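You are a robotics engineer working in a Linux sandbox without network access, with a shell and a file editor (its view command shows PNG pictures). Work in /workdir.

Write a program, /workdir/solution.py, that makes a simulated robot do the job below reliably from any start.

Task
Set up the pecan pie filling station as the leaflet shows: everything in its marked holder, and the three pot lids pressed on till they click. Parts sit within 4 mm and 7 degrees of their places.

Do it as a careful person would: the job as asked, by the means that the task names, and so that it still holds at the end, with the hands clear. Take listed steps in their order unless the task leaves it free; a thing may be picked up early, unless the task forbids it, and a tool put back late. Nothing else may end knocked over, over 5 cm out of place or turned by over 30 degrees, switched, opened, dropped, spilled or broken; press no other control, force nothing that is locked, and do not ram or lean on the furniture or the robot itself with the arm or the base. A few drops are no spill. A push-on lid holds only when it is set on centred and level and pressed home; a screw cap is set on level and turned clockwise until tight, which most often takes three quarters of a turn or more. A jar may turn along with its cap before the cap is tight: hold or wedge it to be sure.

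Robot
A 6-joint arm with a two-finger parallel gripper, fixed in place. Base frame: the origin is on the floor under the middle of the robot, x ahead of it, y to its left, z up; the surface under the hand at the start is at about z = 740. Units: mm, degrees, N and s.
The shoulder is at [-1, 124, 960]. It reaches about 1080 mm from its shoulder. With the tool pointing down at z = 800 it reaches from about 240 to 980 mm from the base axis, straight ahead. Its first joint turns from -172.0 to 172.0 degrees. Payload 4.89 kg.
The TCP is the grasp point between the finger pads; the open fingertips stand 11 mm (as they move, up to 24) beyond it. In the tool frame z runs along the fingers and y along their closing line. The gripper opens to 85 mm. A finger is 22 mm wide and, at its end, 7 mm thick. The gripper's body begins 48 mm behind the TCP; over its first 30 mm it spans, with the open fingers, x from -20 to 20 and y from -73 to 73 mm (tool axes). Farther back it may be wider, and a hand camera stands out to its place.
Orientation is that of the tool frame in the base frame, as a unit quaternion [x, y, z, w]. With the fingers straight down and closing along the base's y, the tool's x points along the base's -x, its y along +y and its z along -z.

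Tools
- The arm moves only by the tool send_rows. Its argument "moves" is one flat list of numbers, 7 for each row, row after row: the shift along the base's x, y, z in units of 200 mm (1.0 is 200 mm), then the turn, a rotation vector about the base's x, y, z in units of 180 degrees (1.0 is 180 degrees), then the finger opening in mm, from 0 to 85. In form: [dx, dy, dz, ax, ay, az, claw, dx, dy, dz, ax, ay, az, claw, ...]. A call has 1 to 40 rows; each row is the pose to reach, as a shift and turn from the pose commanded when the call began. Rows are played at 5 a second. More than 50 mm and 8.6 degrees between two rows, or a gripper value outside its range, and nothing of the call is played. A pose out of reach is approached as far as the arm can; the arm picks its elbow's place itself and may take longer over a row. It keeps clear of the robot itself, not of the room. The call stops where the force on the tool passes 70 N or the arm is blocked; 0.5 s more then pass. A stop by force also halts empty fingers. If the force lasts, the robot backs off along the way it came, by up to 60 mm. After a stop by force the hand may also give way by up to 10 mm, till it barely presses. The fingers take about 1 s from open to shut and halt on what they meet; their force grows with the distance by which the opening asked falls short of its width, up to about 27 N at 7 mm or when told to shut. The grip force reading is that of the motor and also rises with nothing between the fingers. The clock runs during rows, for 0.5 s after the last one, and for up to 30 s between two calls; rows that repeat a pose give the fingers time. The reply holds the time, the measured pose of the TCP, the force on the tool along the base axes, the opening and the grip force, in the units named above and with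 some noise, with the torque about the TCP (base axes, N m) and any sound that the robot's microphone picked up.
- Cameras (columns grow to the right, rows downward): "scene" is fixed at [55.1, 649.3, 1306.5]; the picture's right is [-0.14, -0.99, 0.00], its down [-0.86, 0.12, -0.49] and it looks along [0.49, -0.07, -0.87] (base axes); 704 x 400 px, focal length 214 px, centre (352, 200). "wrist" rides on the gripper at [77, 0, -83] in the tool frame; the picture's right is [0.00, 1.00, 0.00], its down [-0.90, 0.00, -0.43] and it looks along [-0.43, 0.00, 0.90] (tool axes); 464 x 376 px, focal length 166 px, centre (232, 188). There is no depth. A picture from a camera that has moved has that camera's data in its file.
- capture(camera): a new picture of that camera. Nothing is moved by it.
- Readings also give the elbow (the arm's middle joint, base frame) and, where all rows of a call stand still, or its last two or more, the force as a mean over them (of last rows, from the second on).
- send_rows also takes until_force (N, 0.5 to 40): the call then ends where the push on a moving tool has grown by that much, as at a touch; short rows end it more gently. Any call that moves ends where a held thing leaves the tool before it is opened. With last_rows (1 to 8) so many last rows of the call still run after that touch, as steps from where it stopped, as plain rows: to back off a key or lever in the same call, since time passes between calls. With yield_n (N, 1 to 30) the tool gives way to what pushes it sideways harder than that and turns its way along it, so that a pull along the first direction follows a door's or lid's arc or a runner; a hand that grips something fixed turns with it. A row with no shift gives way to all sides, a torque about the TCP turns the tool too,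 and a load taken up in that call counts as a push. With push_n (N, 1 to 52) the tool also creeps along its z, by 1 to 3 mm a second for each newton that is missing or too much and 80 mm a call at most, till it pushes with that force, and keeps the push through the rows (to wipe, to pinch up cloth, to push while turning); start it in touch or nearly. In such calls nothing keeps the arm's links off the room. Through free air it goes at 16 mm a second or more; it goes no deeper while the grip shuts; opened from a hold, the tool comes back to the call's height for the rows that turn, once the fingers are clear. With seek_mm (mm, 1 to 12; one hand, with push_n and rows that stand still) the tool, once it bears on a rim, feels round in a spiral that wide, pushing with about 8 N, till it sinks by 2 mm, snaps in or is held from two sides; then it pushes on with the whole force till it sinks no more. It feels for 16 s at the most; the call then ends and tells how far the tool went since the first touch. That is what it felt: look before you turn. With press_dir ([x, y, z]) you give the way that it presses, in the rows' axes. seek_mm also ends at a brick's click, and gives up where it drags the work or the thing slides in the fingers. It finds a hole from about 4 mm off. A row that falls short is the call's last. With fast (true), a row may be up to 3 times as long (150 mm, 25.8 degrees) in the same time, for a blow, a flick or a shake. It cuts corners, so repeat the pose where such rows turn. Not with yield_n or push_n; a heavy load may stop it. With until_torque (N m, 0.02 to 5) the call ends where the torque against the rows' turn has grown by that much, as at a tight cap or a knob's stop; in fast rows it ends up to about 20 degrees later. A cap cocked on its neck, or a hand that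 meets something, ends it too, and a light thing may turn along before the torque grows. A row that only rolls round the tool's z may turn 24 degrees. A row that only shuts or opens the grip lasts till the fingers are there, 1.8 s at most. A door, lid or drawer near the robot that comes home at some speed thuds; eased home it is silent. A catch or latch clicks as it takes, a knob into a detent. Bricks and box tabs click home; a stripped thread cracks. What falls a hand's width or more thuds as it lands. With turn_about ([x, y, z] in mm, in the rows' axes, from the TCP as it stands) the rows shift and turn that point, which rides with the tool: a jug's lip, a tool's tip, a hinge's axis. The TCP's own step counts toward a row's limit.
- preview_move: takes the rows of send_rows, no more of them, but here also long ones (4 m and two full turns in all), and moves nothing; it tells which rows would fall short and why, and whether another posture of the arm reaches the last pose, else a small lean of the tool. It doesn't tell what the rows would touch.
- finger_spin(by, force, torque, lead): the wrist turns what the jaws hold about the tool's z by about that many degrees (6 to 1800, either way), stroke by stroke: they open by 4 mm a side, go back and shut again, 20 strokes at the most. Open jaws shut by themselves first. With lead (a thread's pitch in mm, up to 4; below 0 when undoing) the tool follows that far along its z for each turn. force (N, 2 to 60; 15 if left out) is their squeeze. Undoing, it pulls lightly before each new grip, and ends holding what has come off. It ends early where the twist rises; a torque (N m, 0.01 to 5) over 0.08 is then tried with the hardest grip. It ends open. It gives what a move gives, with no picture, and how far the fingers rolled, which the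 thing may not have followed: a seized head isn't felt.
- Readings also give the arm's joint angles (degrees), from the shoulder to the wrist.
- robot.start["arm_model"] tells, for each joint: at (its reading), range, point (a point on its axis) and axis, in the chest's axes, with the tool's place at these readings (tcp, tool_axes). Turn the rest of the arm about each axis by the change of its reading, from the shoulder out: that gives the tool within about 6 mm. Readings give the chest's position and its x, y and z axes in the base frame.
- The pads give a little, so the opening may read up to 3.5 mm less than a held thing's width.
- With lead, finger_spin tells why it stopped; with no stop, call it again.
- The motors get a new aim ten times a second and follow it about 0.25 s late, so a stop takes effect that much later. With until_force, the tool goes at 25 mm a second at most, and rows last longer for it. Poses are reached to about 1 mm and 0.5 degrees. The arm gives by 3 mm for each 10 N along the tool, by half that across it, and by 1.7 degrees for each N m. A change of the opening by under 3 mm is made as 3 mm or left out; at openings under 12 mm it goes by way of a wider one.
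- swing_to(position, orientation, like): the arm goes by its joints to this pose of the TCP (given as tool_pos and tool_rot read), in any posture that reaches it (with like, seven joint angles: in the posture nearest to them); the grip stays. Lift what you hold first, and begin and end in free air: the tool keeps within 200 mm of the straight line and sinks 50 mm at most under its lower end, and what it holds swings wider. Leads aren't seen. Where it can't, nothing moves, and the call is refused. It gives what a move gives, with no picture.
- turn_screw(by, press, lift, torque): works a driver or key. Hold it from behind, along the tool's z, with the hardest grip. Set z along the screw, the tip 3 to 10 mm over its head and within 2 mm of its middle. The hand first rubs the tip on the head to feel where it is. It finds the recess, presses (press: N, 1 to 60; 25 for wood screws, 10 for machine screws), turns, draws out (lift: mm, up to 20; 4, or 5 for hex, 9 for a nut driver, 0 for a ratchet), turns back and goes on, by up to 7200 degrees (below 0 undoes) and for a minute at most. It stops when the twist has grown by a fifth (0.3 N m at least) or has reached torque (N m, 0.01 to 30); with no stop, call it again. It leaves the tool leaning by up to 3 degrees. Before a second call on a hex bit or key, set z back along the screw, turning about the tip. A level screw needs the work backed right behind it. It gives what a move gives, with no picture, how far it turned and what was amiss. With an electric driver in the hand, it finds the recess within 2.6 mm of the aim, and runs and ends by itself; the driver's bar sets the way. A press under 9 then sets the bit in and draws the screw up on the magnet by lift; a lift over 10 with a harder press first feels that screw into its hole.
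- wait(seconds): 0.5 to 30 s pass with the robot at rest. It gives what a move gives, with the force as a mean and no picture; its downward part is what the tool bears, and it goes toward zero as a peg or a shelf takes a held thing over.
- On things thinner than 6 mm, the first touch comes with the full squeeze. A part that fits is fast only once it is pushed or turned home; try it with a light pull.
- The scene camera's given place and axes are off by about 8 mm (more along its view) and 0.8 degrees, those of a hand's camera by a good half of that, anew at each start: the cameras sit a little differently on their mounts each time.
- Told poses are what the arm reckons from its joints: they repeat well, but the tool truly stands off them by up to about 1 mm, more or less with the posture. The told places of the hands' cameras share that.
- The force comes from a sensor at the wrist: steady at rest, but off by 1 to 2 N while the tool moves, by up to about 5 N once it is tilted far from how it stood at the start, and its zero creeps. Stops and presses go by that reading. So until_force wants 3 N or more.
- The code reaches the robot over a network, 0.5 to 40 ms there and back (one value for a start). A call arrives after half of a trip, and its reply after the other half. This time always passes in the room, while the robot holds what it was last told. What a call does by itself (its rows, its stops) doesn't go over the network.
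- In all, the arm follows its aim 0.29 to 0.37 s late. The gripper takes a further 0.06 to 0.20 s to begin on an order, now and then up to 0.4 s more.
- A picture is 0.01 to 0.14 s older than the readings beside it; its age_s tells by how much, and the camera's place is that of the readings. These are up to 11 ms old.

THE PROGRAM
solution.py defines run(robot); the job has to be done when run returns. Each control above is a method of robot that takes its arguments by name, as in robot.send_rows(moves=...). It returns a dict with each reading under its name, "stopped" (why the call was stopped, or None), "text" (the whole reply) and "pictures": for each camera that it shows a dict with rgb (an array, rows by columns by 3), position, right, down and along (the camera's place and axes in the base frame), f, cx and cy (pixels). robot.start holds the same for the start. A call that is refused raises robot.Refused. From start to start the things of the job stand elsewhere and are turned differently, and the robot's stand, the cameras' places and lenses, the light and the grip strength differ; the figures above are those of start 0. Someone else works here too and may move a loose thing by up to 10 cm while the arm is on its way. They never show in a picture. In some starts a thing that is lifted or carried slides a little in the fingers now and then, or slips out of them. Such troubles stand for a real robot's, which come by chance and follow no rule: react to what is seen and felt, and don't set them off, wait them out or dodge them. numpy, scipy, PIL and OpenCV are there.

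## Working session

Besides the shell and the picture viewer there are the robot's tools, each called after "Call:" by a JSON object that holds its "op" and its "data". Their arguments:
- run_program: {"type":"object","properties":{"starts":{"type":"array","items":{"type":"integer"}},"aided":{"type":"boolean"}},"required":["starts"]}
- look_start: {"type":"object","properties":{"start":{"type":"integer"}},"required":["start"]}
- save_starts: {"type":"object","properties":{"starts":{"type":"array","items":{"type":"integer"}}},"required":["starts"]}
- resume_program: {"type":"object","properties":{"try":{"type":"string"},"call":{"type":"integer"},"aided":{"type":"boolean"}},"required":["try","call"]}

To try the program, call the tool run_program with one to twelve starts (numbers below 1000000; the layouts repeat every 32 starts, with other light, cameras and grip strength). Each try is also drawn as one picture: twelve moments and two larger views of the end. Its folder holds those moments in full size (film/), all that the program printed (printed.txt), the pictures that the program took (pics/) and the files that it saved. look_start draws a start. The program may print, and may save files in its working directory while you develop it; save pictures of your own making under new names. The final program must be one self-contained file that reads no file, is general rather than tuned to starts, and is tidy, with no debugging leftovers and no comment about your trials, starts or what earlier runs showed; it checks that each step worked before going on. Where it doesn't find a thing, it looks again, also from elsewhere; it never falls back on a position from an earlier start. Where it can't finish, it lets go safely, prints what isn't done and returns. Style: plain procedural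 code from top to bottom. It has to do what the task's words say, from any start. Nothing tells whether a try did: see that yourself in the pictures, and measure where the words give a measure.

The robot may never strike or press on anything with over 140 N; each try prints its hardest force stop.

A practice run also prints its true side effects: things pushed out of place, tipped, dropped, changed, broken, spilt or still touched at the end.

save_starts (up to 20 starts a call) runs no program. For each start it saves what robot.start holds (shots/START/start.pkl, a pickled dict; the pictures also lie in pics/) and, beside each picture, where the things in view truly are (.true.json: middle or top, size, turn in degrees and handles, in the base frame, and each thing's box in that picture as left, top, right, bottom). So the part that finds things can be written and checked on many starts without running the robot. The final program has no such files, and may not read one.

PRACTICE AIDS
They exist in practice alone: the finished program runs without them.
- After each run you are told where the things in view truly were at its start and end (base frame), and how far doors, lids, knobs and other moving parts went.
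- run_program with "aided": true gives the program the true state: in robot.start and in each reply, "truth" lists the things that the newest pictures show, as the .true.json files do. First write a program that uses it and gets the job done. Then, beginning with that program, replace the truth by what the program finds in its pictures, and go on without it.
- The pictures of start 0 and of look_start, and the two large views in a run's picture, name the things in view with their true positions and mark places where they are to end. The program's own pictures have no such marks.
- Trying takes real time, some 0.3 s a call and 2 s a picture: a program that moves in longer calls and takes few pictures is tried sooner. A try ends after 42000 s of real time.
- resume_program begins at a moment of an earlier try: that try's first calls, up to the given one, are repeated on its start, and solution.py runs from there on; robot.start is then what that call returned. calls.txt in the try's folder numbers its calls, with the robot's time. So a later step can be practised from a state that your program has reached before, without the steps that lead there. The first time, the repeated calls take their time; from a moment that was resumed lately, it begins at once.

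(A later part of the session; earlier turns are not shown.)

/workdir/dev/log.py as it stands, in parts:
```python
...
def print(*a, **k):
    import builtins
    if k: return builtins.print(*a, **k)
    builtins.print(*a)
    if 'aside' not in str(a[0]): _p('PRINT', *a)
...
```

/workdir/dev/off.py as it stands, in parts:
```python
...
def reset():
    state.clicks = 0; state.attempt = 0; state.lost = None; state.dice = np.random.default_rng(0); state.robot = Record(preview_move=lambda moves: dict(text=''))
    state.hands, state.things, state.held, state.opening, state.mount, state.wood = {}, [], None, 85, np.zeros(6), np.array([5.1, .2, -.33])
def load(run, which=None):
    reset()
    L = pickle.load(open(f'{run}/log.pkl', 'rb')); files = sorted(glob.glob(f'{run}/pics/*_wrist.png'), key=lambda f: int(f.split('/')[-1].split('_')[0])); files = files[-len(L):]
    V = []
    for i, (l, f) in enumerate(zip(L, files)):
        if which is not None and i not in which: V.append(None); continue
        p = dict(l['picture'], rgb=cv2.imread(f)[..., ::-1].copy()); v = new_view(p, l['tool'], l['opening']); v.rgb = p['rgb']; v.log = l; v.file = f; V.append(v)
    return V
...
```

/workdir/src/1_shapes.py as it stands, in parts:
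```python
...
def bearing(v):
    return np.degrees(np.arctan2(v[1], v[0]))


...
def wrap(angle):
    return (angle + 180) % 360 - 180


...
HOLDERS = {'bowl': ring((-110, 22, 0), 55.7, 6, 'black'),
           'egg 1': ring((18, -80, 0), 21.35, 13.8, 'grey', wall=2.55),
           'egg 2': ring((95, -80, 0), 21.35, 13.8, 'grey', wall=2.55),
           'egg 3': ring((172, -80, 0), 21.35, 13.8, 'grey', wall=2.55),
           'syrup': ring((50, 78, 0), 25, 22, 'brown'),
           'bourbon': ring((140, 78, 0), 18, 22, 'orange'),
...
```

Call:
{"op": "run_program", "data": {"starts": [32,33,36,38,41,47,51,56], "aided": true}}

```text
start 32: the program ran to its end; ended at 506 s after 342 calls; force stops 0; side effects: none; picture: runs/020_start32/film.png
truly, at the start (base frame, mm): filling station tray middle [525.0, 340.0, 763.0], turned 137.0 degrees; small mixing bowl middle [239.0, 612.0, 778.0], turned 134.0 degrees; brown egg middle [39.0, 472.0, 759.0], turned -121.0 degrees; brown egg middle [64.0, 670.0, 760.0], turned 155.0 degrees; brown egg middle [178.0, 396.0, 761.0], turned 131.0 degrees; sugar pot middle [908.0, 24.0, 782.0], turned 48.0 degrees; pecan pot middle [847.0, 236.0, 782.0], turned 162.0 degrees; chocolate chip pot middle [704.0, 67.0, 782.0], turned -5.0 degrees; corn syrup bottle middle [960.0, 135.0, 807.0], turned 96.0 degrees; bourbon bottle middle [545.0, -28.0, 796.0], turned -12.0 degrees; short whisk middle [327.0, 261.0, 759.0], turned -58.0 degrees; pot lid middle [502.0, 71.0, 747.0], turned -65.0 degrees; pot lid middle [650.0, -39.0, 747.0], turned 156.0 degrees; pot lid middle [815.0, -74.0, 747.0], turned -180.0 degrees
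truly, at the end (base frame, mm): filling station tray middle [525.0, 340.0, 763.0], turned 137.0 degrees; small mixing bowl middle [592.0, 247.0, 789.0], turned 134.0 degrees; brown egg middle [512.0, 466.0, 779.0], turned -169.0 degrees; brown egg middle [456.0, 519.0, 779.0], turned 103.0 degrees; brown egg middle [570.0, 407.0, 777.0], turned 91.0 degrees; pecan pot middle [847.0, 236.0, 782.0], turned 162.0 degrees; chocolate chip pot middle [704.0, 67.0, 782.0], turned -5.0 degrees; corn syrup bottle middle [960.0, 135.0, 807.0], turned 96.0 degrees; bourbon bottle middle [545.0, -28.0, 796.0], turned -12.0 degrees; short whisk middle [327.0, 261.0, 759.0], turned -58.0 degrees; pot lid middle [502.0, 71.0, 747.0], turned -65.0 degrees; pot lid middle [650.0, -39.0, 747.0], turned 156.0 degrees; pot lid middle [815.0, -74.0, 747.0], turned -180.0 degrees; leaflet middle [676.0, 591.0, 873.0], turned -38.0 degrees
e hand holds
pecans: there is no free spot for what the hand holds
pecans: there is no free spot for what the hand holds
pecans: there is no free spot for what the hand holds
pecans: there is no free spot for what the hand holds
pecans: there is no free spot for what the hand holds
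pecans: there is no free spot for what the hand holds
chocolate: there is no free spot for what the hand holds
chocolate: there is no free spot for what the hand holds
chocolate: there is no free spot for what the hand holds
chocolate: there is no free spot for what the hand holds
chocolate: there is no free spot for what the hand holds
chocolate: there is no free spot for what the hand holds
chocolate: there is no free spot for what the hand holds
chocolate: there is no free spot for what the hand holds
whisk: there is no free spot for what the hand holds
whisk: there is no free spot for what the hand holds
whisk: there is no free spot for what the hand holds
whisk: there is no free spot for what the hand holds
whisk: there is no free spot for what the hand holds
whisk: there is no free spot for what the hand holds
whisk: there is no free spot for what the hand holds
whisk: there is no free spot for what the hand holds
egg 3: there is no free spot for what the hand holds
egg 3: there is no free spot for what the hand holds
egg 3: there is no free spot for what the hand holds
egg 3: there is no free spot for what the hand holds
egg 3: there is no free spot for what the hand holds
egg 3: there is no free spot for what the hand holds
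egg 3: there is no free spot for what the hand holds
egg 3: there is no free spot for what the hand holds
egg 3: there is no free spot for what the hand holds
egg 3: there is no free spot for what the hand holds
egg 3: there is no free spot for what the hand holds
egg 2: there is no free spot for what the hand holds
egg 2: there is no free spot for what the hand holds
egg 2: there is no free spot for what the hand holds
egg 2: there is no free spot for what the hand holds
egg 2: there is no free spot for what the hand holds
egg 2: there is no free spot for what the hand holds
egg 2: there is no free spot for what the hand holds
egg 2: there is no free spot for what the hand holds
egg 2: there is no free spot for what the hand holds
egg 2: there is no free spot for what the hand holds
egg 2: there is no free spot for what the hand holds
not done: egg 3, egg 2, egg 1, syrup, bourbon, sugar, pecans, chocolate, sugar lid, pecans lid, chocolate lid, whisk

start 33: the program ran to its end; ended at 968 s after 659 calls; force stops 0; side effects: none; picture: runs/020_start33/film.png
truly, at the start (base frame, mm): filling station tray middle [356.0, 452.0, 763.0], turned -47.0 degrees; small mixing bowl middle [148.0, 810.0, 778.0], turned 85.0 degrees; brown egg middle [34.0, 532.0, 762.0], turned 106.0 degrees; brown egg middle [33.0, 650.0, 762.0], turned -39.0 degrees; brown egg middle [-100.0, 763.0, 760.0], turned 173.0 degrees; sugar pot middle [577.0, 220.0, 782.0], turned 51.0 degrees; pecan pot middle [759.0, 243.0, 782.0], turned 8.0 degrees; chocolate chip pot middle [819.0, 340.0, 782.0], turned 108.0 degrees; corn syrup bottle middle [661.0, 86.0, 807.0], turned -112.0 degrees; bourbon bottle middle [476.0, 170.0, 796.0], turned 93.0 degrees; short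 whisk middle [250.0, 316.0, 759.0], turned -45.0 degrees; pot lid middle [667.0, 284.0, 747.0], turned 112.0 degrees; pot lid middle [754.0, 56.0, 747.0], turned -109.0 degrees; pot lid middle [593.0, 5.0, 747.0], turned -160.0 degrees; egg flat middle [32.0, 597.0, 749.0], turned -44.0 degrees
truly, at the end (base frame, mm): filling station tray middle [356.0, 452.0, 763.0], turned -47.0 degrees; small mixing bowl middle [296.0, 548.0, 789.0], turned 86.0 degrees; brown egg middle [363.0, 326.0, 779.0], turned -13.0 degrees; brown egg middle [309.0, 382.0, 779.0], turned 105.0 degrees; brown egg middle [413.0, 269.0, 779.0], turned -13.0 degrees; sugar pot middle [364.0, 436.0, 793.0], turned 111.0 degrees; pecan pot middle [417.0, 379.0, 793.0], turned 8.0 degrees; chocolate chip pot middle [470.0, 323.0, 793.0], turned 110.0 degrees; corn syrup bottle middle [447.0, 468.0, 818.0], turned -112.0 degrees; bourbon bottle middle [508.0, 402.0, 807.0], turned 94.0 degrees; short whisk middle [171.0, 523.0, 865.0], turned -16.0 degrees; pot lid middle [417.0, 379.0, 834.0], turned 113.0 degrees; pot lid middle [470.0, 323.0, 834.0], turned -108.0 degrees; pot lid middle [364.0, 436.0, 834.0], turned -100.0 degrees; egg flat middle [32.0, 597.0, 749.0], turned -44.0 degrees; leaflet middle [649.0, 607.0, 873.0], turned -59.0 degrees
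bowl: 2.4 mm aside, -0.3 mm high, 0.6 degrees
egg 3: 2.4 mm aside, -1.2 mm high, 7.6 degrees
egg 3: 2.6 mm aside, -1.0 mm high, 6.1 degrees
egg 3: 2.6 mm aside, -1.4 mm high, 8.3 degrees
egg 3: 2.5 mm aside, -1.1 mm high, 7.4 degrees
egg 3: 2.7 mm aside, -0.9 mm high, 6.1 degrees
egg 3: 2.8 mm aside, -1.0 mm high, 6.5 degrees
egg 3: 2.2 mm aside, -0.9 mm high, 3.0 degrees
egg 2: 2.5 mm aside, -1.0 mm high, 6.3 degrees
egg 2: 2.5 mm aside, -0.9 mm high, 3.2 degrees
egg 1: 2.7 mm aside, -0.8 mm high, 5.0 degrees
syrup: 0.1 mm aside, -0.6 mm high, 0.5 degrees
bourbon: 0.1 mm aside, -0.8 mm high, 0.4 degrees
sugar: 0.7 mm aside, -1.0 mm high, 1.0 degrees
pecans: 1.1 mm aside, -0.7 mm high, 0.4 degrees
chocolate: 1.0 mm aside, -0.9 mm high, 0.3 degrees
sugar lid: 0.2 mm aside, 0.6 mm high, 1.8 degrees
pecans lid: 0.2 mm aside, 0.0 mm high, 1.6 degrees
chocolate lid: 0.6 mm aside, -0.0 mm high, 1.6 degrees
whisk: 0.4 mm aside, 7.0 mm high, 1.5 degrees
whisk: 1.2 mm aside, 2.4 mm high, 2.7 degrees
egg 3: 2.3 mm aside, -0.7 mm high, 3.0 degrees
egg 2: 2.4 mm aside, -0.6 mm high, 3.3 degrees
egg 1: 3.0 mm aside, -0.7 mm high, 6.5 degrees
done

start 36: the program ran to its end; ended at 739 s after 533 calls; force stops 0; side effects: none; picture: runs/020_start36/film.png
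truly, at the start (base frame, mm): filling station tray middle [495.0, 430.0, 763.0], turned -46.0 degrees; small mixing bowl middle [296.0, 734.0, 778.0], turned -121.0 degrees; brown egg middle [79.0, 551.0, 760.0], turned 61.0 degrees; brown egg middle [173.0, 417.0, 759.0], turned 28.0 degrees; brown egg middle [26.0, 723.0, 759.0], turned -101.0 degrees; sugar pot middle [965.0, 178.0, 782.0], turned 169.0 degrees; pecan pot middle [712.0, 217.0, 782.0], turned -50.0 degrees; chocolate chip pot middle [767.0, 285.0, 782.0], turned -174.0 degrees; corn syrup bottle middle [754.0, 55.0, 807.0], turned 111.0 degrees; bourbon bottle middle [807.0, 125.0, 796.0], turned 114.0 degrees; short whisk middle [291.0, 362.0, 759.0], turned -46.0 degrees; pot lid middle [516.0, 152.0, 747.0], turned -88.0 degrees; pot lid middle [643.0, 137.0, 747.0], turned -179.0 degrees; pot lid middle [791.0, -42.0, 747.0], turned 17.0 degrees; egg flat middle [140.0, 564.0, 749.0], turned -47.0 degrees
truly, at the end (base frame, mm): filling station tray middle [495.0, 430.0, 763.0], turned -46.0 degrees; small mixing bowl middle [436.0, 525.0, 789.0], turned -121.0 degrees; brown egg middle [453.0, 362.0, 779.0], turned 160.0 degrees; brown egg middle [506.0, 306.0, 779.0], turned -67.0 degrees; brown egg middle [558.0, 253.0, 779.0], turned 56.0 degrees; sugar pot middle [504.0, 413.0, 793.0], turned 156.0 degrees; pecan pot middle [558.0, 359.0, 793.0], turned -50.0 degrees; chocolate chip pot middle [612.0, 302.0, 793.0], turned -158.0 degrees; corn syrup bottle middle [586.0, 448.0, 818.0], turned 111.0 degrees; bourbon bottle middle [649.0, 384.0, 807.0], turned 114.0 degrees; short whisk middle [309.0, 495.0, 865.0], turned -30.0 degrees; pot lid middle [612.0, 302.0, 834.0],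 turned -74.0 degrees; pot lid middle [504.0, 413.0, 834.0], turned -104.0 degrees; pot lid middle [558.0, 359.0, 834.0], turned 17.0 degrees; leaflet middle [749.0, 551.0, 873.0], turned -42.0 degrees
bowl: 1.7 mm aside, -0.6 mm high, 0.2 degrees
egg 3: 2.1 mm aside, -0.7 mm high, 2.6 degrees
egg 2: 3.1 mm aside, -1.1 mm high, 10.6 degrees
egg 2: 3.0 mm aside, -1.0 mm high, 8.8 degrees
egg 2: 2.1 mm aside, -0.6 mm high, 1.8 degrees
egg 1: 2.9 mm aside, -0.8 mm high, 6.5 degrees
egg 1: 2.7 mm aside, -0.8 mm high, 3.6 degrees
syrup: 0.4 mm aside, 0.0 mm high, 0.2 degrees
bourbon: 1.0 mm aside, -0.5 mm high, 0.2 degrees
sugar: 0.1 mm aside, -0.5 mm high, 0.4 degrees
pecans: 0.9 mm aside, -0.3 mm high, 0.2 degrees
chocolate: 0.7 mm aside, -0.5 mm high, 0.3 degrees
sugar lid: 0.3 mm aside, 0.2 mm high, 1.6 degrees
pecans lid: 0.9 mm aside, 0.1 mm high, 2.0 degrees
chocolate lid: 1.0 mm aside, 0.1 mm high, 1.8 degrees
whisk: 2.0 mm aside, -2.0 mm high, 3.3 degrees
egg 3: 2.1 mm aside, -0.5 mm high, 4.1 degrees
egg 2: 2.2 mm aside, -0.5 mm high, 3.0 degrees
egg 1: 2.6 mm aside, -0.6 mm high, 5.0 degrees
done

start 38: the program ran to its end; ended at 1026 s after 750 calls; force stops 0; side effects: none; picture: runs/020_start38/film.png
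truly, at the start (base frame, mm): filling station tray middle [336.0, 467.0, 763.0], turned -45.0 degrees; small mixing bowl middle [135.0, 769.0, 778.0], turned -13.0 degrees; brown egg middle [-11.0, 558.0, 759.0], turned -134.0 degrees; brown egg middle [-19.0, 689.0, 772.0], turned 137.0 degrees; brown egg middle [-36.0, 634.0, 759.0], turned 128.0 degrees; sugar pot middle [645.0, 175.0, 782.0], turned 75.0 degrees; pecan pot middle [646.0, 318.0, 782.0], turned 130.0 degrees; chocolate chip pot middle [530.0, 268.0, 782.0], turned 10.0 degrees; corn syrup bottle middle [342.0, 218.0, 807.0], turned -94.0 degrees; bourbon bottle middle [532.0, 88.0, 796.0], turned 173.0 degrees; short whisk middle [174.0, 380.0, 759.0], turned -46.0 degrees; pot lid middle [462.0, 161.0, 747.0], turned -87.0 degrees; pot lid middle [659.0, 62.0, 747.0], turned -28.0 degrees; pot lid middle [589.0, -5.0, 747.0], turned -87.0 degrees; egg flat middle [-20.0, 688.0, 749.0], turned -43.0 degrees
truly, at the end (base frame, mm): filling station tray middle [336.0, 467.0, 763.0], turned -45.0 degrees; small mixing bowl middle [275.0, 560.0, 789.0], turned -15.0 degrees; brown egg middle [401.0, 287.0, 779.0], turned 14.0 degrees; brown egg middle [291.0, 400.0, 779.0], turned 145.0 degrees; brown egg middle [348.0, 342.0, 779.0], turned 65.0 degrees; sugar pot middle [345.0, 452.0, 793.0], turned 136.0 degrees; pecan pot middle [401.0, 397.0, 793.0], turned 98.0 degrees; chocolate chip pot middle [455.0, 344.0, 793.0], turned 10.0 degrees; corn syrup bottle middle [426.0, 487.0, 818.0], turned -94.0 degrees; bourbon bottle middle [490.0, 426.0, 807.0], turned 170.0 degrees; short whisk middle [148.0, 529.0, 865.0], turned -15.0 degrees; pot lid middle [345.0, 452.0, 834.0], turned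 -27.0 degrees; pot lid middle [401.0, 397.0, 834.0], turned -28.0 degrees; pot lid middle [455.0, 344.0, 834.0], turned -87.0 degrees; leaflet middle [528.0, 627.0, 873.0], turned -47.0 degrees
bowl: 1.0 mm aside, -0.4 mm high, 0.5 degrees
egg 3: 2.6 mm aside, -0.6 mm high, 5.4 degrees
egg 3: 2.3 mm aside, -0.6 mm high, 3.8 degrees
egg 2: 2.6 mm aside, -0.7 mm high, 6.2 degrees
egg 2: 3.0 mm aside, -0.7 mm high, 8.2 degrees
egg 2: there is no clear way for the arm
egg 2: 2.1 mm aside, -0.6 mm high, 3.0 degrees
egg 1: 2.8 mm aside, -0.9 mm high, 8.6 degrees
egg 1: 2.7 mm aside, -1.0 mm high, 8.2 degrees
egg 1: 1.8 mm aside, -0.7 mm high, 1.3 degrees
syrup: 0.9 mm aside, -0.2 mm high, 0.3 degrees
bourbon: 0.9 mm aside, -0.5 mm high, 0.4 degrees
sugar: 0.9 mm aside, -0.8 mm high, 0.5 degrees
pecans: the arm was stopped: stopped in row 5: the held thing left the tool; the commanded pose is now the measured one
pecans: 1.0 mm aside, -0.5 mm high, 0.1 degrees
chocolate: 0.7 mm aside, -0.9 mm high, 0.4 degrees
sugar lid: 0.9 mm aside, 0.4 mm high, 1.7 degrees
pecans lid: 1.1 mm aside, -0.0 mm high, 1.8 degrees
chocolate lid: 0.9 mm aside, 0.3 mm high, 1.8 degrees
whisk: 1.8 mm aside, -3.0 mm high, 2.9 degrees
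egg 3: 2.8 mm aside, -1.0 mm high, 7.4 degrees
egg 3: 2.6 mm aside, -0.6 mm high, 5.0 degrees
egg 2: there is no place to look from
egg 2: 2.7 mm aside, -0.5 mm high, 7.7 degrees
egg 2: 2.3 mm aside, -0.5 mm high, 3.0 degrees
egg 1: 2.6 mm aside, -1.0 mm high, 8.5 degrees
egg 1: 2.3 mm aside, -0.7 mm high, 5.1 degrees
done

start 41: the program ran to its end; ended at 1225 s after 1438 calls; force stops 0; side effects: none; picture: runs/020_start41/film.png
truly, at the start (base frame, mm): filling station tray middle [361.0, 459.0, 763.0], turned -46.0 degrees; small mixing bowl middle [45.0, 748.0, 778.0], turned -165.0 degrees; brown egg middle [78.0, 376.0, 759.0], turned -15.0 degrees; brown egg middle [-3.0, 563.0, 772.0], turned 135.0 degrees; brown egg middle [-143.0, 714.0, 759.0], turned -159.0 degrees; sugar pot middle [521.0, 50.0, 782.0], turned -130.0 degrees; pecan pot middle [349.0, 175.0, 782.0], turned -82.0 degrees; chocolate chip pot middle [585.0, 246.0, 782.0], turned 175.0 degrees; corn syrup bottle middle [709.0, 329.0, 807.0], turned -25.0 degrees; bourbon bottle middle [466.0, 149.0, 796.0], turned -83.0 degrees; short whisk middle [218.0, 313.0, 759.0], turned -45.0 degrees; pot lid middle [623.0, -41.0, 747.0], turned -161.0 degrees; pot lid middle [563.0, 124.0, 747.0], turned 40.0 degrees; pot lid middle [762.0, 93.0, 747.0], turned 15.0 degrees
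truly, at the end (base frame, mm): filling station tray middle [361.0, 459.0, 763.0], turned -46.0 degrees; small mixing bowl middle [299.0, 555.0, 789.0], turned -161.0 degrees; brown egg middle [367.0, 333.0, 779.0], turned 54.0 degrees; brown egg middle [318.0, 391.0, 779.0], turned 131.0 degrees; brown egg middle [424.0, 281.0, 779.0], turned 53.0 degrees; pecan pot middle [423.0, 386.0, 793.0], turned -82.0 degrees; chocolate chip pot middle [476.0, 331.0, 793.0], turned 174.0 degrees; corn syrup bottle middle [452.0, 477.0, 818.0], turned -26.0 degrees; bourbon bottle middle [515.0, 411.0, 807.0], turned -82.0 degrees; short whisk middle [175.0, 526.0, 865.0], turned 30.0 degrees; pot lid middle [476.0, 331.0, 834.0], turned -161.0 degrees; pot lid middle [370.0, 441.0, 834.0], turned 100.0 degrees; pot lid middle [423.0, 386.0, 834.0], turned 15.0 degrees; leaflet middle [549.0, 648.0, 873.0], turned -48.0 degrees; egg flat middle [-5.0, 562.0, 749.0], turned -45.0 degrees
bowl: 2.2 mm aside, -0.2 mm high, 0.3 degrees
egg 3: 3.2 mm aside, -1.1 mm high, 11.2 degrees
egg 3: 2.6 mm aside, -0.7 mm high, 6.6 degrees
egg 3: 2.8 mm aside, -0.9 mm high, 7.6 degrees
egg 3: 2.5 mm aside, -0.7 mm high, 4.5 degrees
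egg 2: 2.3 mm aside, -0.7 mm high, 3.1 degrees
egg 1: 2.7 mm aside, -0.9 mm high, 7.1 degrees
egg 1: 3.0 mm aside, -1.2 mm high, 11.5 degrees
egg 1: 2.5 mm aside, -0.8 mm high, 4.6 degrees
syrup: 0.7 mm aside, 0.1 mm high, 0.1 degrees
bourbon: 0.9 mm aside, -0.4 mm high, 0.1 degrees
sugar: 0.9 mm aside, -0.3 mm high, 0.2 degrees
pecans: 0.9 mm aside, -0.4 mm high, 0.4 degrees
chocolate: 0.9 mm aside, -0.4 mm high, 0.1 degrees
sugar lid: 0.6 mm aside, 0.2 mm high, 1.7 degrees
pecans lid: 1.7 mm aside, 0.2 mm high, 1.9 degrees
chocolate lid: 0.6 mm aside, 0.2 mm high, 1.8 degrees
whisk: 0.3 mm aside, -1.7 mm high, 0.2 degrees
egg 3: 2.5 mm aside, -0.5 mm high, 5.2 degrees
egg 2: there is no place to look from
egg 2: there is no place to look from
egg 2: there is no place to look from
egg 2: there is no place to look from
egg 2: there is no place to look from
egg 2: there is no place to look from
egg 2: there is no place to look from
egg 2: 2.7 mm aside, -0.5 mm high, 4.4 degrees
egg 1: 2.4 mm aside, -0.5 mm high, 6.1 degrees
done

start 47: the program ran to its end; ended at 1086 s after 771 calls; force stops 0; side effects: none; picture: runs/020_start47/film.png
truly, at the start (base frame, mm): filling station tray middle [521.0, 504.0, 763.0], turned 135.0 degrees; small mixing bowl middle [311.0, 780.0, 778.0], turned 141.0 degrees; brown egg middle [386.0, 406.0, 759.0], turned 44.0 degrees; brown egg middle [5.0, 699.0, 759.0], turned -114.0 degrees; brown egg middle [169.0, 673.0, 759.0], turned -61.0 degrees; sugar pot middle [917.0, 42.0, 782.0], turned 131.0 degrees; pecan pot middle [557.0, 163.0, 782.0], turned 73.0 degrees; chocolate chip pot middle [951.0, 336.0, 782.0], turned 71.0 degrees; corn syrup bottle middle [797.0, 336.0, 807.0], turned -16.0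 degrees; bourbon bottle middle [644.0, 218.0, 796.0], turned 154.0 degrees; short whisk middle [433.0, 282.0, 759.0], turned -34.0 degrees; pot lid middle [796.0, -74.0, 747.0], turned -36.0 degrees; pot lid middle [767.0, 183.0, 747.0], turned 158.0 degrees; pot lid middle [795.0, 86.0, 747.0], turned 135.0 degrees
truly, at the end (base frame, mm): filling station tray middle [521.0, 504.0, 763.0], turned 135.0 degrees; small mixing bowl middle [586.0, 410.0, 789.0], turned 142.0 degrees; brown egg middle [511.0, 630.0, 779.0], turned -97.0 degrees; brown egg middle [453.0, 683.0, 779.0], turned -111.0 degrees; brown egg middle [345.0, 789.0, 759.0], turned -84.0 degrees; sugar pot middle [511.0, 520.0, 793.0], turned 175.0 degrees; pecan pot middle [457.0, 575.0, 793.0], turned 103.0 degrees; chocolate chip pot middle [402.0, 629.0, 793.0], turned -35.0 degrees; corn syrup bottle middle [430.0, 483.0, 818.0], turned -15.0 degrees; bourbon bottle middle [366.0, 548.0, 807.0], turned 154.0 degrees; short whisk middle [709.0, 442.0, 865.0], turned 120.0 degrees; pot lid middle [402.0, 629.0, 834.0], turned -36.0 degrees; pot lid middle [511.0, 520.0, 834.0], turned -157.0 degrees; pot lid middle [457.0, 575.0, 834.0], turned 135.0 degrees; leaflet middle [736.0, 687.0, 873.0], turned -44.0 degrees
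bowl: 1.5 mm aside, -0.9 mm high, 0.3 degrees
egg 3: 2.6 mm aside, -0.7 mm high, 4.8 degrees
egg 2: 2.8 mm aside, -0.7 mm high, 3.7 degrees
egg 1: there is no clear way for the arm
egg 1: there is no clear way for the arm
egg 1: there is no clear way for the arm
egg 1: there is no clear way for the arm
egg 1: there is no clear way for the arm
egg 1: there is no clear way for the arm
egg 1: there is no clear way for the arm
egg 1: there is no clear way for the arm
egg 1: there is no clear way for the arm
egg 1: there is no clear way for the arm
egg 1: there is no clear way for the arm
egg 1: there is no clear way for the arm
egg 1: there is no clear way for the arm
egg 1: there is no clear way for the arm
syrup: 0.9 mm aside, -0.2 mm high, 0.0 degrees
bourbon: 1.1 mm aside, -0.5 mm high, 0.2 degrees
sugar: 0.5 mm aside, -0.1 mm high, 0.9 degrees
pecans: 0.6 mm aside, -0.3 mm high, 0.7 degrees
chocolate: 1.2 mm aside, -0.1 mm high, 0.4 degrees
sugar lid: 0.7 mm aside, 0.2 mm high, 2.1 degrees
pecans lid: 0.4 mm aside, 0.3 mm high, 1.7 degrees
chocolate lid: 0.8 mm aside, 0.2 mm high, 1.6 degrees
whisk: 1.0 mm aside, 3.2 mm high, 1.4 degrees
egg 3: there is no place to look from
egg 3: 2.3 mm aside, -0.7 mm high, 3.2 degrees
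egg 2: 3.0 mm aside, -0.6 mm high, 4.2 degrees
not done: egg 1

start 51: the program ran to its end; ended at 1139 s after 828 calls; force stops 0; side effects: none; picture: runs/020_start51/film.png
truly, at the start (base frame, mm): filling station tray middle [478.0, 456.0, 763.0], turned 142.0 degrees; small mixing bowl middle [247.0, 763.0, 778.0], turned 153.0 degrees; brown egg middle [95.0, 729.0, 760.0], turned -20.0 degrees; brown egg middle [92.0, 545.0, 759.0], turned -144.0 degrees; brown egg middle [232.0, 465.0, 759.0], turned 81.0 degrees; sugar pot middle [876.0, 311.0, 782.0], turned -88.0 degrees; pecan pot middle [752.0, 192.0, 782.0], turned -101.0 degrees; chocolate chip pot middle [717.0, -83.0, 782.0], turned -79.0 degrees; corn syrup bottle middle [704.0, 259.0, 807.0], turned -138.0 degrees; bourbon bottle middle [649.0, 85.0, 796.0], turned -92.0 degrees; short whisk middle [339.0, 309.0, 759.0], turned -48.0 degrees; pot lid middle [614.0, 166.0, 747.0], turned 168.0 degrees; pot lid middle [750.0, 19.0, 747.0], turned 64.0 degrees; pot lid middle [619.0, 2.0, 747.0], turned 85.0 degrees; leaflet middle [701.0, 645.0, 873.0], turned -41.0 degrees
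truly, at the end (base frame, mm): filling station tray middle [478.0, 456.0, 763.0], turned 142.0 degrees; small mixing bowl middle [552.0, 368.0, 789.0], turned 152.0 degrees; brown egg middle [405.0, 797.0, 760.0], turned 109.0 degrees; brown egg middle [394.0, 628.0, 779.0], turned 80.0 degrees; brown egg middle [452.0, 575.0, 779.0], turned -82.0 degrees; sugar pot middle [467.0, 470.0, 793.0], turned -43.0 degrees; pecan pot middle [407.0, 519.0, 793.0], turned -71.0 degrees; chocolate chip pot middle [348.0, 567.0, 793.0], turned -65.0 degrees; corn syrup bottle middle [390.0, 425.0, 818.0], turned -138.0 degrees; bourbon bottle middle [320.0, 482.0, 807.0], turned -92.0 degrees; short whisk middle [672.0, 415.0, 865.0], turned 121.0 degrees; pot lid middle [467.0, 470.0, 834.0], turned 168.0 degrees; pot lid middle [348.0, 567.0, 834.0], turned 65.0 degrees; pot lid middle [407.0, 519.0, 834.0], turned 99.0 degrees; leaflet middle [701.0, 645.0, 873.0], turned -41.0 degrees; egg flat middle [119.0, 635.0, 749.0], turned -45.0 degrees
bowl: 1.9 mm aside, -0.7 mm high, 0.3 degrees
egg 3: 2.6 mm aside, -0.8 mm high, 5.5 degrees
egg 3: 2.5 mm aside, -0.9 mm high, 3.0 degrees
egg 2: 2.6 mm aside, -0.8 mm high, 4.5 degrees
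egg 1: there is no clear way for the arm
egg 1: there is no clear way for the arm
egg 1: there is no clear way for the arm
egg 1: there is no clear way for the arm
egg 1: there is no clear way for the arm
egg 1: there is no clear way for the arm
egg 1: there is no clear way for the arm
egg 1: there is no clear way for the arm
egg 1: there is no clear way for the arm
egg 1: there is no clear way for the arm
egg 1: there is no clear way for the arm
egg 1: there is no clear way for the arm
egg 1: there is no clear way for the arm
syrup: 1.0 mm aside, -0.1 mm high, 0.1 degrees
bourbon: 0.5 mm aside, -0.8 mm high, 0.2 degrees
sugar: 0.5 mm aside, -0.1 mm high, 0.5 degrees
pecans: 0.3 mm aside, -0.5 mm high, 0.1 degrees
chocolate: 0.4 mm aside, -0.2 mm high, 0.5 degrees
sugar lid: 0.7 mm aside, 0.2 mm high, 1.8 degrees
pecans lid: 0.0 mm aside, 0.6 mm high, 1.4 degrees
chocolate lid: 0.8 mm aside, 0.3 mm high, 1.7 degrees
whisk: 1.0 mm aside, -1.6 mm high, 1.5 degrees
egg 3: there is no place to look from
egg 3: 2.9 mm aside, -0.9 mm high, 8.6 degrees
egg 3: 2.5 mm aside, -0.8 mm high, 5.2 degrees
egg 2: 2.7 mm aside, -0.6 mm high, 5.8 degrees
not done: egg 1

start 56: the program ran to its end; ended at 890 s after 601 calls; force stops 0; side effects: none; picture: runs/020_start56/film.png
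truly, at the start (base frame, mm): filling station tray middle [602.0, 18.0, 763.0], turned -98.0 degrees; small mixing bowl middle [637.0, 415.0, 778.0], turned -44.0 degrees; brown egg middle [474.0, 434.0, 772.0], turned -163.0 degrees; brown egg middle [379.0, 578.0, 759.0], turned -140.0 degrees; brown egg middle [397.0, 287.0, 759.0], turned 12.0 degrees; sugar pot middle [515.0, -261.0, 782.0], turned 88.0 degrees; pecan pot middle [607.0, -265.0, 782.0], turned -72.0 degrees; chocolate chip pot middle [563.0, -443.0, 782.0], turned 3.0 degrees; corn syrup bottle middle [395.0, -431.0, 807.0], turned 58.0 degrees; bourbon bottle middle [408.0, -145.0, 796.0], turned 122.0 degrees; short whisk middle [384.0, 117.0, 759.0], turned -91.0 degrees; pot lid middle [429.0, -325.0, 747.0], turned -115.0 degrees; pot lid middle [817.0, -180.0, 747.0], turned -152.0 degrees; pot lid middle [827.0, -318.0, 747.0], turned -156.0 degrees
truly, at the end (base frame, mm): filling station tray middle [602.0, 18.0, 763.0], turned -98.0 degrees; small mixing bowl middle [641.0, 124.0, 789.0], turned -43.0 degrees; brown egg middle [519.0, 13.0, 779.0], turned -157.0 degrees; brown egg middle [496.0, -141.0, 779.0], turned -86.0 degrees; brown egg middle [508.0, -65.0, 779.0], turned 38.0 degrees; sugar pot middle [594.0, 1.0, 793.0], turned 163.0 degrees; pecan pot middle [584.0, -76.0, 793.0], turned -73.0 degrees; chocolate chip pot middle [573.0, -152.0, 793.0], turned 18.0 degrees; corn syrup bottle middle [672.0, -42.0, 818.0], turned 59.0 degrees; bourbon bottle middle [659.0, -131.0, 807.0], turned 123.0 degrees; short whisk middle [541.0, 206.0, 865.0], turned -12.0 degrees; pot lid middle [573.0, -152.0, 834.0], turned -129.0 degrees; pot lid middle [584.0, -76.0, 834.0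], turned -151.0 degrees; pot lid middle [594.0, 1.0, 834.0], turned -122.0 degrees; leaflet middle [898.0, 125.0, 873.0], turned -90.0 degrees
bowl: 0.7 mm aside, -0.0 mm high, 0.5 degrees
egg 3: there is no clear way for the arm
egg 3: there is no clear way for the arm
egg 3: there is no clear way for the arm
egg 3: 2.9 mm aside, -0.8 mm high, 10.1 degrees
egg 3: 2.3 mm aside, -0.8 mm high, 4.9 degrees
egg 2: 2.8 mm aside, -1.6 mm high, 13.7 degrees
egg 2: 2.8 mm aside, -0.9 mm high, 7.5 degrees
egg 2: 2.0 mm aside, -0.6 mm high, 2.7 degrees
egg 1: 2.4 mm aside, -0.7 mm high, 3.9 degrees
syrup: 0.8 mm aside, -0.6 mm high, 0.4 degrees
bourbon: 0.7 mm aside, -0.6 mm high, 0.3 degrees
sugar: 0.5 mm aside, -0.7 mm high, 0.8 degrees
pecans: 0.5 mm aside, -0.5 mm high, 0.3 degrees
chocolate: 1.0 mm aside, -0.6 mm high, 0.3 degrees
sugar lid: 0.4 mm aside, 0.5 mm high, 2.1 degrees
pecans lid: 1.1 mm aside, 0.1 mm high, 2.0 degrees
chocolate lid: 0.7 mm aside, -0.1 mm high, 1.9 degrees
whisk: there is no way to grip it
whisk: there is no way to grip it
whisk: there is no way to grip it
whisk: there is no way to grip it
whisk: 2.0 mm aside, -2.5 mm high, 3.6 degrees
egg 3: 2.4 mm aside, -0.6 mm high, 4.4 degrees
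egg 2: 2.1 mm aside, -0.4 mm high, 2.7 degrees
egg 1: 2.3 mm aside, -0.3 mm high, 2.4 degrees
done
```

```bash
cd /workdir; cat > dev/creep.py <<'E'
import pickle,sys,numpy as np,re
for run in sys.argv[1:]:
    L=pickle.load(open(run+'/log.pkl','rb')); print(run)
    steps=[(float(l.split()[0]),l.split('try_step')[1].split('True')[0].strip()) for l in open(run+'/trace.txt') if 'try_step' in l and 'True' in l]
    print('   ',' '.join(f'{n}@{t:.0f}' for t,n in steps))
    for place in ('egg 3','egg 2','egg 1'):
        t0=[t for t,n in steps if n==place]
        if not t0: continue
        out=[];last=None
        for l in L:
            e=[t for t in l['things'] if t[3]==place]
            if l['time']<t0[0]-1 or not e: continue
            c=[x for x in l['truth'] if 'brown egg' in x['name'] and np.hypot(*(x['centre']-e[0][1])[:2])<15]
            if c and c[0]['tilt']!=last: last=c[0]['tilt']; out.append(f"{last}@{l['time']:.0f}")
        print('  ',place,' '.join(out))
E
python3 dev/creep.py runs/020_start{33,36,38,41,47,51,56}
```

```text
runs/020_start33
    bowl@92 egg 3@405 egg 2@489 egg 1@539 syrup@572 bourbon@602 sugar@633 pecans@669 chocolate@706 sugar lid@748 pecans lid@790 chocolate lid@835 whisk@914
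   egg 3 3@405 4@832
   egg 2 3@489
   egg 1 4@539 5@568 6@870
runs/020_start36
    bowl@93 egg 3@140 egg 2@283 egg 1@368 syrup@400 bourbon@432 sugar@478 pecans@507 chocolate@537 sugar lid@578 pecans lid@619 chocolate lid@662 whisk@701
   egg 3 3@140
   egg 2 1@283 2@504
   egg 1 5@368
runs/020_start38
    bowl@100 egg 3@190 egg 2@347 egg 1@468 syrup@501 bourbon@533 sugar@568 pecans@623 chocolate@652 sugar lid@695 pecans lid@740 chocolate lid@780 whisk@821 egg 3@876 egg 2@970 egg 1@1024
   egg 3 4@190 7@285 5@867 6@948
   egg 2 3@347 5@447 7@924 4@960
   egg 1 1@468 9@948 6@1014
runs/020_start41
    bowl@108 egg 3@310 egg 2@385 egg 1@530 syrup@561 bourbon@590 sugar@620 pecans@650 chocolate@679 sugar lid@719 pecans lid@759 chocolate lid@801 whisk@839 egg 2@1211
   egg 3 4@310 5@378
   egg 2 4@385 5@904 12@945 15@988 17@1030 25@1072 37@1113 4@1196
   egg 1 5@530 6@755
runs/020_start47
    bowl@95 egg 3@144 egg 2@192 syrup@675 bourbon@712 sugar@750 pecans@784 chocolate@819 sugar lid@864 pecans lid@906 chocolate lid@953 whisk@1002 egg 3@1070
   egg 3 5@144 4@1062
   egg 2 4@192
runs/020_start51
    bowl@91 egg 3@170 egg 2@245 syrup@710 bourbon@743 sugar@778 pecans@811 chocolate@847 sugar lid@888 pecans lid@928 chocolate lid@974 whisk@1018 egg 3@1120
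   egg 3 4@170 8@1076 6@1111
   egg 2 5@245
runs/020_start56
    bowl@97 egg 3@281 egg 2@399 egg 1@448 syrup@482 bourbon@512 sugar@544 pecans@575 chocolate@607 sugar lid@666 pecans lid@708 chocolate lid@755 whisk@840
   egg 3 5@281 6@704
   egg 2 2@399
   egg 1 4@448 5@541
```

```bash
cd /workdir; grep -v "no free spot" runs/020_start32/trace.txt | tail -22 | cut -c1-220; echo; grep -B12 -A14 "left the tool" runs/020_start38/trace.txt | grep -v "try_step" | head -40 | cut -c1-220
```

```text
 440.6 c224 v65 seen_seat [-0.1 -0.  -0.1] [0.85, 871.68, 0.3] 
 444.4 c226 v65 creep True foot z 750.9 xy [565.8 410.3] F [-0.1, 1.0, 0.1] 
 460.3 c235 v68 look_closely egg [0.3, 533.15, 0.27] [564.8 409.4 778.8] tilt 10.9 az 127 [true-me [ 3.2 -2.4  0.2] tilt 12] 
 460.3 c235 v68 sits_well egg 1 False off [-2.2 -0.2 -1.2] 
 460.3 c235 v68 try_step egg 1 False ----------------- 
 464.1 c237 v69 still_there egg True [0.11, 75.46, 0.59] [true-me [ 1.  -1.8  0.2] tilt 12] 
 473.4 c241 v69 pick_up egg True score 54 beta 0 tilt 11 open 58 width 42.4 grip 19.2 
 474.8 c243 v70 in hand 0.54 foot [-4.3 -0.   6.6] turn [-0.  -0.3 -0. ] width 42.4 tilt 0.2 [true-me [ 1.  -4.2  7.5] tilt 24]
 474.8 c243 v70 seen_seat [ 0.   0.2 -0.1] [0.85, 758.5, 0.3] 
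 478.6 c245 v70 creep False foot z 745.9 xy [567.6 409.7] F [0.0, 1.6, 2.2] 
 480.2 c247 v71 in hand 0.53 foot [-1.   0.1  2. ] turn [-0.1 -0.1 -0.1] width 42.4 tilt 2.6 [true-me [ 1.3 -5.   8.7] tilt 25]
 480.2 c247 v71 seen_seat [ 0.   0.1 -0.1] [0.83, 780.73, 0.3] 
 484.0 c249 v71 creep False foot z 745.7 xy [567.1 409.5] F [-0.2, 0.6, 0.8] 
 485.6 c251 v72 in hand 0.63 foot [-0.6  0.   0.6] turn [-0.1 -0.1  0. ] width 42.4 tilt 2.6 [true-me [ 1.5 -6.3  8.9] tilt 25]
 485.6 c251 v72 seen_seat [ 0.2  0.2 -0.1] [0.83, 790.32, 0.29] 
 489.4 c253 v72 creep False foot z 745.9 xy [568.  408.9] F [-0.8, 1.6, 0.9] 
 491.1 c255 v73 in hand 0.61 foot [ 0.1  0.1 -0.2] turn [-0.1 -0.1 -0. ] width 42.4 tilt 2.4 [true-me [ 1.  -5.6  9.2] tilt 24]
 491.1 c255 v73 seen_seat [ 0.2  0.  -0.1] [0.83, 781.47, 0.3] 
 494.8 c257 v73 creep False foot z 746.0 xy [567.9 409.4] F [-0.6, 0.7, 0.8] 
 496.5 c258 PRINT egg 1: it does not go into its place
 500.8 c259 v73 creep True foot z 745.4 xy [567.5 409.9] F [-0.6, 1.3, 0.5] 
 506.1 c262 PRINT not done: egg 3, egg 2, egg 1, syrup, bourbon, sugar, pecans, chocolate, sugar lid, pecans lid, chocolate lid, whisk

 533.4 c253 v73 sits_well bourbon True off [ 0.   0.9 -0.5] 
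 536.8 c255 v74 still_there sugar True [0.74, 112.15, 0.38] [true-me [0.5 0.3 0. ] tilt 0] 
 545.6 c259 v74 pick_up sugar True score 52 beta 0 tilt 0 open 69 width 54.1 grip 34.5 
 551.2 c261 v75 in hand 0.73 foot [ 0.3  0.1 -0.4] turn [-0.1 -0.2  0. ] width 54.1 tilt 0.4 [true-me [-0.6 -0.  -0.3] tilt 0]
 551.2 c261 v75 seen_seat [ 0.2 -0.1 -0.1] [0.77, 694.64, 0.36] 
 555.1 c263 v75 creep True foot z 751.4 xy [344.9 451.6] F [-0.7, 0.1, 1.0] 
 567.5 c269 v77 look_closely sugar [0.81, 208.0, 0.33] [344.1 451.7 792.6] tilt 0.5 az 110 [true-me [-0.1  0.3  0.4] tilt 0] 
 567.5 c269 v77 sits_well sugar True off [-0.8  0.5 -0.8] 
 572.2 c271 v78 still_there pecans True [0.72, 109.94, 0.37] [true-me [-0.5 -0.3  0. ] tilt 0] 
 580.3 c275 v78 pick_up pecans True score 57 beta 0 tilt 0 open 69 width 53.6 grip 33.8 
 582.4 c276 !! stopped in row 5: the held thing left the tool; the commanded pose is now the measured one [] [630.7 326.5 970. ] [-0.3, 0.2, 0.2] 8.8
 582.4 c276 PRINT pecans: the arm was stopped: stopped in row 5: the held thing left the tool; the commanded pose is now the measured one
 593.0 c283 v81 search pecans [(0.42, [661.0, 327.0, 782.0], 0)] 
 593.0 c283 v81 find_again pecans 
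 595.7 c285 v82 still_there pecans True [0.71, 112.35, 0.39] [true-me [-0.5 -1.3  0. ] tilt 0] 
 603.9 c289 v82 pick_up pecans True score 56 beta 0 tilt 0 open 69 width 53.6 grip 34.2 
 608.9 c291 v83 in hand 0.78 foot [0.3 0.1 1.3] turn [-0.1  0.5  0. ] width 53.6 tilt 0.5 [true-me [ 0.3 -0.1  1.1] tilt 0]
 608.9 c291 v83 seen_seat [ 0.3  0.2 -0. ] [0.76, 421.03, 0.37] 
 612.9 c293 v83 creep True foot z 750.0 xy [400.8 397.8] F [-0.6, 0.3, 1.5] 
 623.0 c299 v85 look_closely pecans [0.76, 208.21, 0.3] [400.4 398.  792.9] tilt 0.1 az 113 [true-me [0.6 0.  0.1] tilt 0] 
 623.0 c299 v85 sits_well pecans True off [ 0.6  0.8 -0.5] 
 626.3 c301 v86 still_there chocolate True [0.78, 111.81, 0.41] [true-me [-0.1  0.8  0. ] tilt 0] 
 634.5 c305 v86 pick_up chocolate True score 57 beta 0 tilt 0 open 69 width 53.6 grip 33.7 
 636.9 c307 v87 in hand 0.75 foot [ 0.9 -0.  -0.7] turn [0.  0.4 0. ] width 53.6 tilt 0.4 [true-me [-0.5  0.8 -1.4] tilt 0]
 636.9 c307 v87 seen_seat [-0.1 -0.2  0. ] [0.71, 374.47, 0.38] 
--
 670.0 c325 v91 creep True foot z 826.6 xy [344.2 452.4] F [-0.7, 0.2, 1.2] 
 683.6 c333 !! None ['heard: snap'] [345.  451.7 864.5] [-4.0, -2.7, 22.3] 24.3
 686.0 c335 v91 press_lid True 
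 695.0 c339 v93 look_closely lid [0.85, 186.72, 0.36] [344.9 452.2 834.1] tilt 1.7 az 52 [true-me [ 0.1 -0.2 -0.1] tilt 0] 
 695.0 c339 v93 sits_well sugar lid True off [0.9 0.3 0.4] 
 700.1 c341 v94 still_there lid True [0.96, 102.88, 0.39] [true-me [0.1 0.3 0. ] tilt 0] 
 707.2 c345 v94 pick_up lid True score 57 beta 0 tilt 0 open 73 width 58.9 grip 33.8 
 712.4 c347 v95 in hand 0.84 foot [-0.8  0.   1.3] turn [-0.1  0.2 -0. ] width 58.9 tilt 0.3 [true-me [-0.2  0.1  1.7] tilt 1]
 712.4 c347 v95 seen_seat [-0.  -0.2  0. ] [0.8, 472.78, 0.34] 
 715.7 c349 v95 creep True foot z 826.8 xy [400.8 397.5] F [-0.9, 0.8, 2.0] 
 730.0 c357 !! None ['heard: snap'] [401.3 397.4 864.5] [-5.3, -2.0, 24.0] 21.1
 731.4 c358 !! stopped in row 3: the held thing left the tool; the commanded pose is now the measured one [] [400.7 397.  867.1] [-0.9, 0.2, 0.1] 24.0
 732.5 c359 v95 press_lid True 
 739.8 c363 v97 look_closely lid [0.89, 186.88, 0.34] [401.1 397.3 833.9] tilt 1.8 az 45 [true-me [-0.1 -0.3  0.1] tilt 0] 
```

```bash
cd /workdir; cat > dev/feet.py <<'E'
exec(open('/workdir/dev/off.py').read())
def feet(run):
    L=pickle.load(open(run+'/log.pkl','rb')); out=[]; reset()
    for i,l in enumerate(L[:-1]):
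        if l['tag']!='look<look_closely' or l['opening']>30: continue
        n=L[i+1]
        ch=[k for k,(a,b) in enumerate(zip(l['things'],n['things'])) if a[0]=='egg' and a[3] and b[3]==a[3] and not np.allclose(a[2],b[2]) and not b[4]]
        for k in ch:
            _,p,r,place,_=n['things'][k]; tr=n['things'][0]; s=tr[1]+tr[2]@HOLDERS[place].at
            hist=[];t_end=l['time']
            for m in L[i:]:
                e=[t for t in m['things'] if t[3]==place]
                if not e: break
                c=[x for x in m['truth'] if 'brown egg' in x['name'] and np.hypot(*(x['centre']-p)[:2])<15]
                if c: hist.append((m['time']-l['time'],c[0]['tilt']))
            out.append(Record(run=run,place=place,f=(p-s)[:2],th=r[:2,2]*57.3,c=(p+20.5*r[:,2]-s)[:2],hist=hist,t=l['time']))
    return out
if __name__=='__main__':
  for run in sys.argv[1:]:
    for o in feet(run):
        if o.hist and o.hist[-1][0]>60:
            h=[f'{b}@{a:.0f}' for j,(a,b) in enumerate(o.hist) if j==0 or b!=o.hist[j-1][1]]
            print(run[-2:],o.place,'tilt %.1f c %.2f f %.2f  th-c %4.0f f-c %4.0f'%(np.hypot(*o.th),np.hypot(*o.c),np.hypot(*o.f),wrap(bearing(o.th)-bearing(o.c)),wrap(bearing(o.f)-bearing(o.c))),' '.join(h),'..%.0f'%o.hist[-1][0])
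E
python3 dev/feet.py runs/020_start{33,36,38,41,47,51,56}
```

```text
33 egg 3 tilt 3.0 c 1.76 f 0.68  th-c    4 f-c   -6 3@0 4@426 ..561
33 egg 2 tilt 3.2 c 2.10 f 1.10  th-c   20 f-c  -20 3@0 ..477
33 egg 1 tilt 5.0 c 2.01 f 0.28  th-c   -5 f-c   36 4@0 5@30 6@332 ..427
36 egg 3 tilt 2.6 c 1.75 f 0.98  th-c   24 f-c  -22 3@0 ..597
36 egg 2 tilt 1.8 c 1.87 f 1.30  th-c   24 f-c  -12 1@0 2@221 ..454
36 egg 1 tilt 3.6 c 2.19 f 0.92  th-c    8 f-c  -12 5@0 ..368
38 egg 3 tilt 3.8 c 1.77 f 0.73  th-c   22 f-c  -46 4@0 7@95 ..654
38 egg 2 tilt 3.0 c 1.68 f 0.69  th-c   14 f-c  -23 3@0 5@100 ..555
38 egg 1 tilt 1.3 c 1.63 f 1.19  th-c    7 f-c   -3 1@0 9@480 ..524
38 egg 3 tilt 5.0 c 1.85 f 0.08  th-c    2 f-c  -37 5@0 6@73 ..148
41 egg 3 tilt 4.5 c 1.85 f 0.33  th-c   -7 f-c   40 4@0 5@68 ..913
41 egg 2 tilt 3.1 c 1.91 f 1.20  th-c  -36 f-c   33 4@0 ..497
41 egg 1 tilt 4.6 c 1.83 f 0.26  th-c    6 f-c  -45 5@0 6@225 ..693
41 egg 3 tilt 5.2 c 1.78 f 0.54  th-c   17 f-c  -91 5@0 ..368
47 egg 3 tilt 4.8 c 1.96 f 0.58  th-c   17 f-c  -58 5@0 ..895
47 egg 2 tilt 3.7 c 2.32 f 1.20  th-c  -22 f-c   25 4@0 ..891
51 egg 3 tilt 3.0 c 2.08 f 0.99  th-c   -0 f-c    0 4@0 ..885
51 egg 2 tilt 4.5 c 1.94 f 0.38  th-c   -6 f-c   25 5@0 ..892
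56 egg 3 tilt 4.9 c 1.60 f 0.61  th-c  -20 f-c   94 5@0 6@423 ..607
56 egg 2 tilt 2.7 c 1.67 f 1.13  th-c  -41 f-c   33 2@0 ..489
56 egg 1 tilt 3.9 c 1.81 f 0.50  th-c  -11 f-c   32 4@0 5@92 ..439
```

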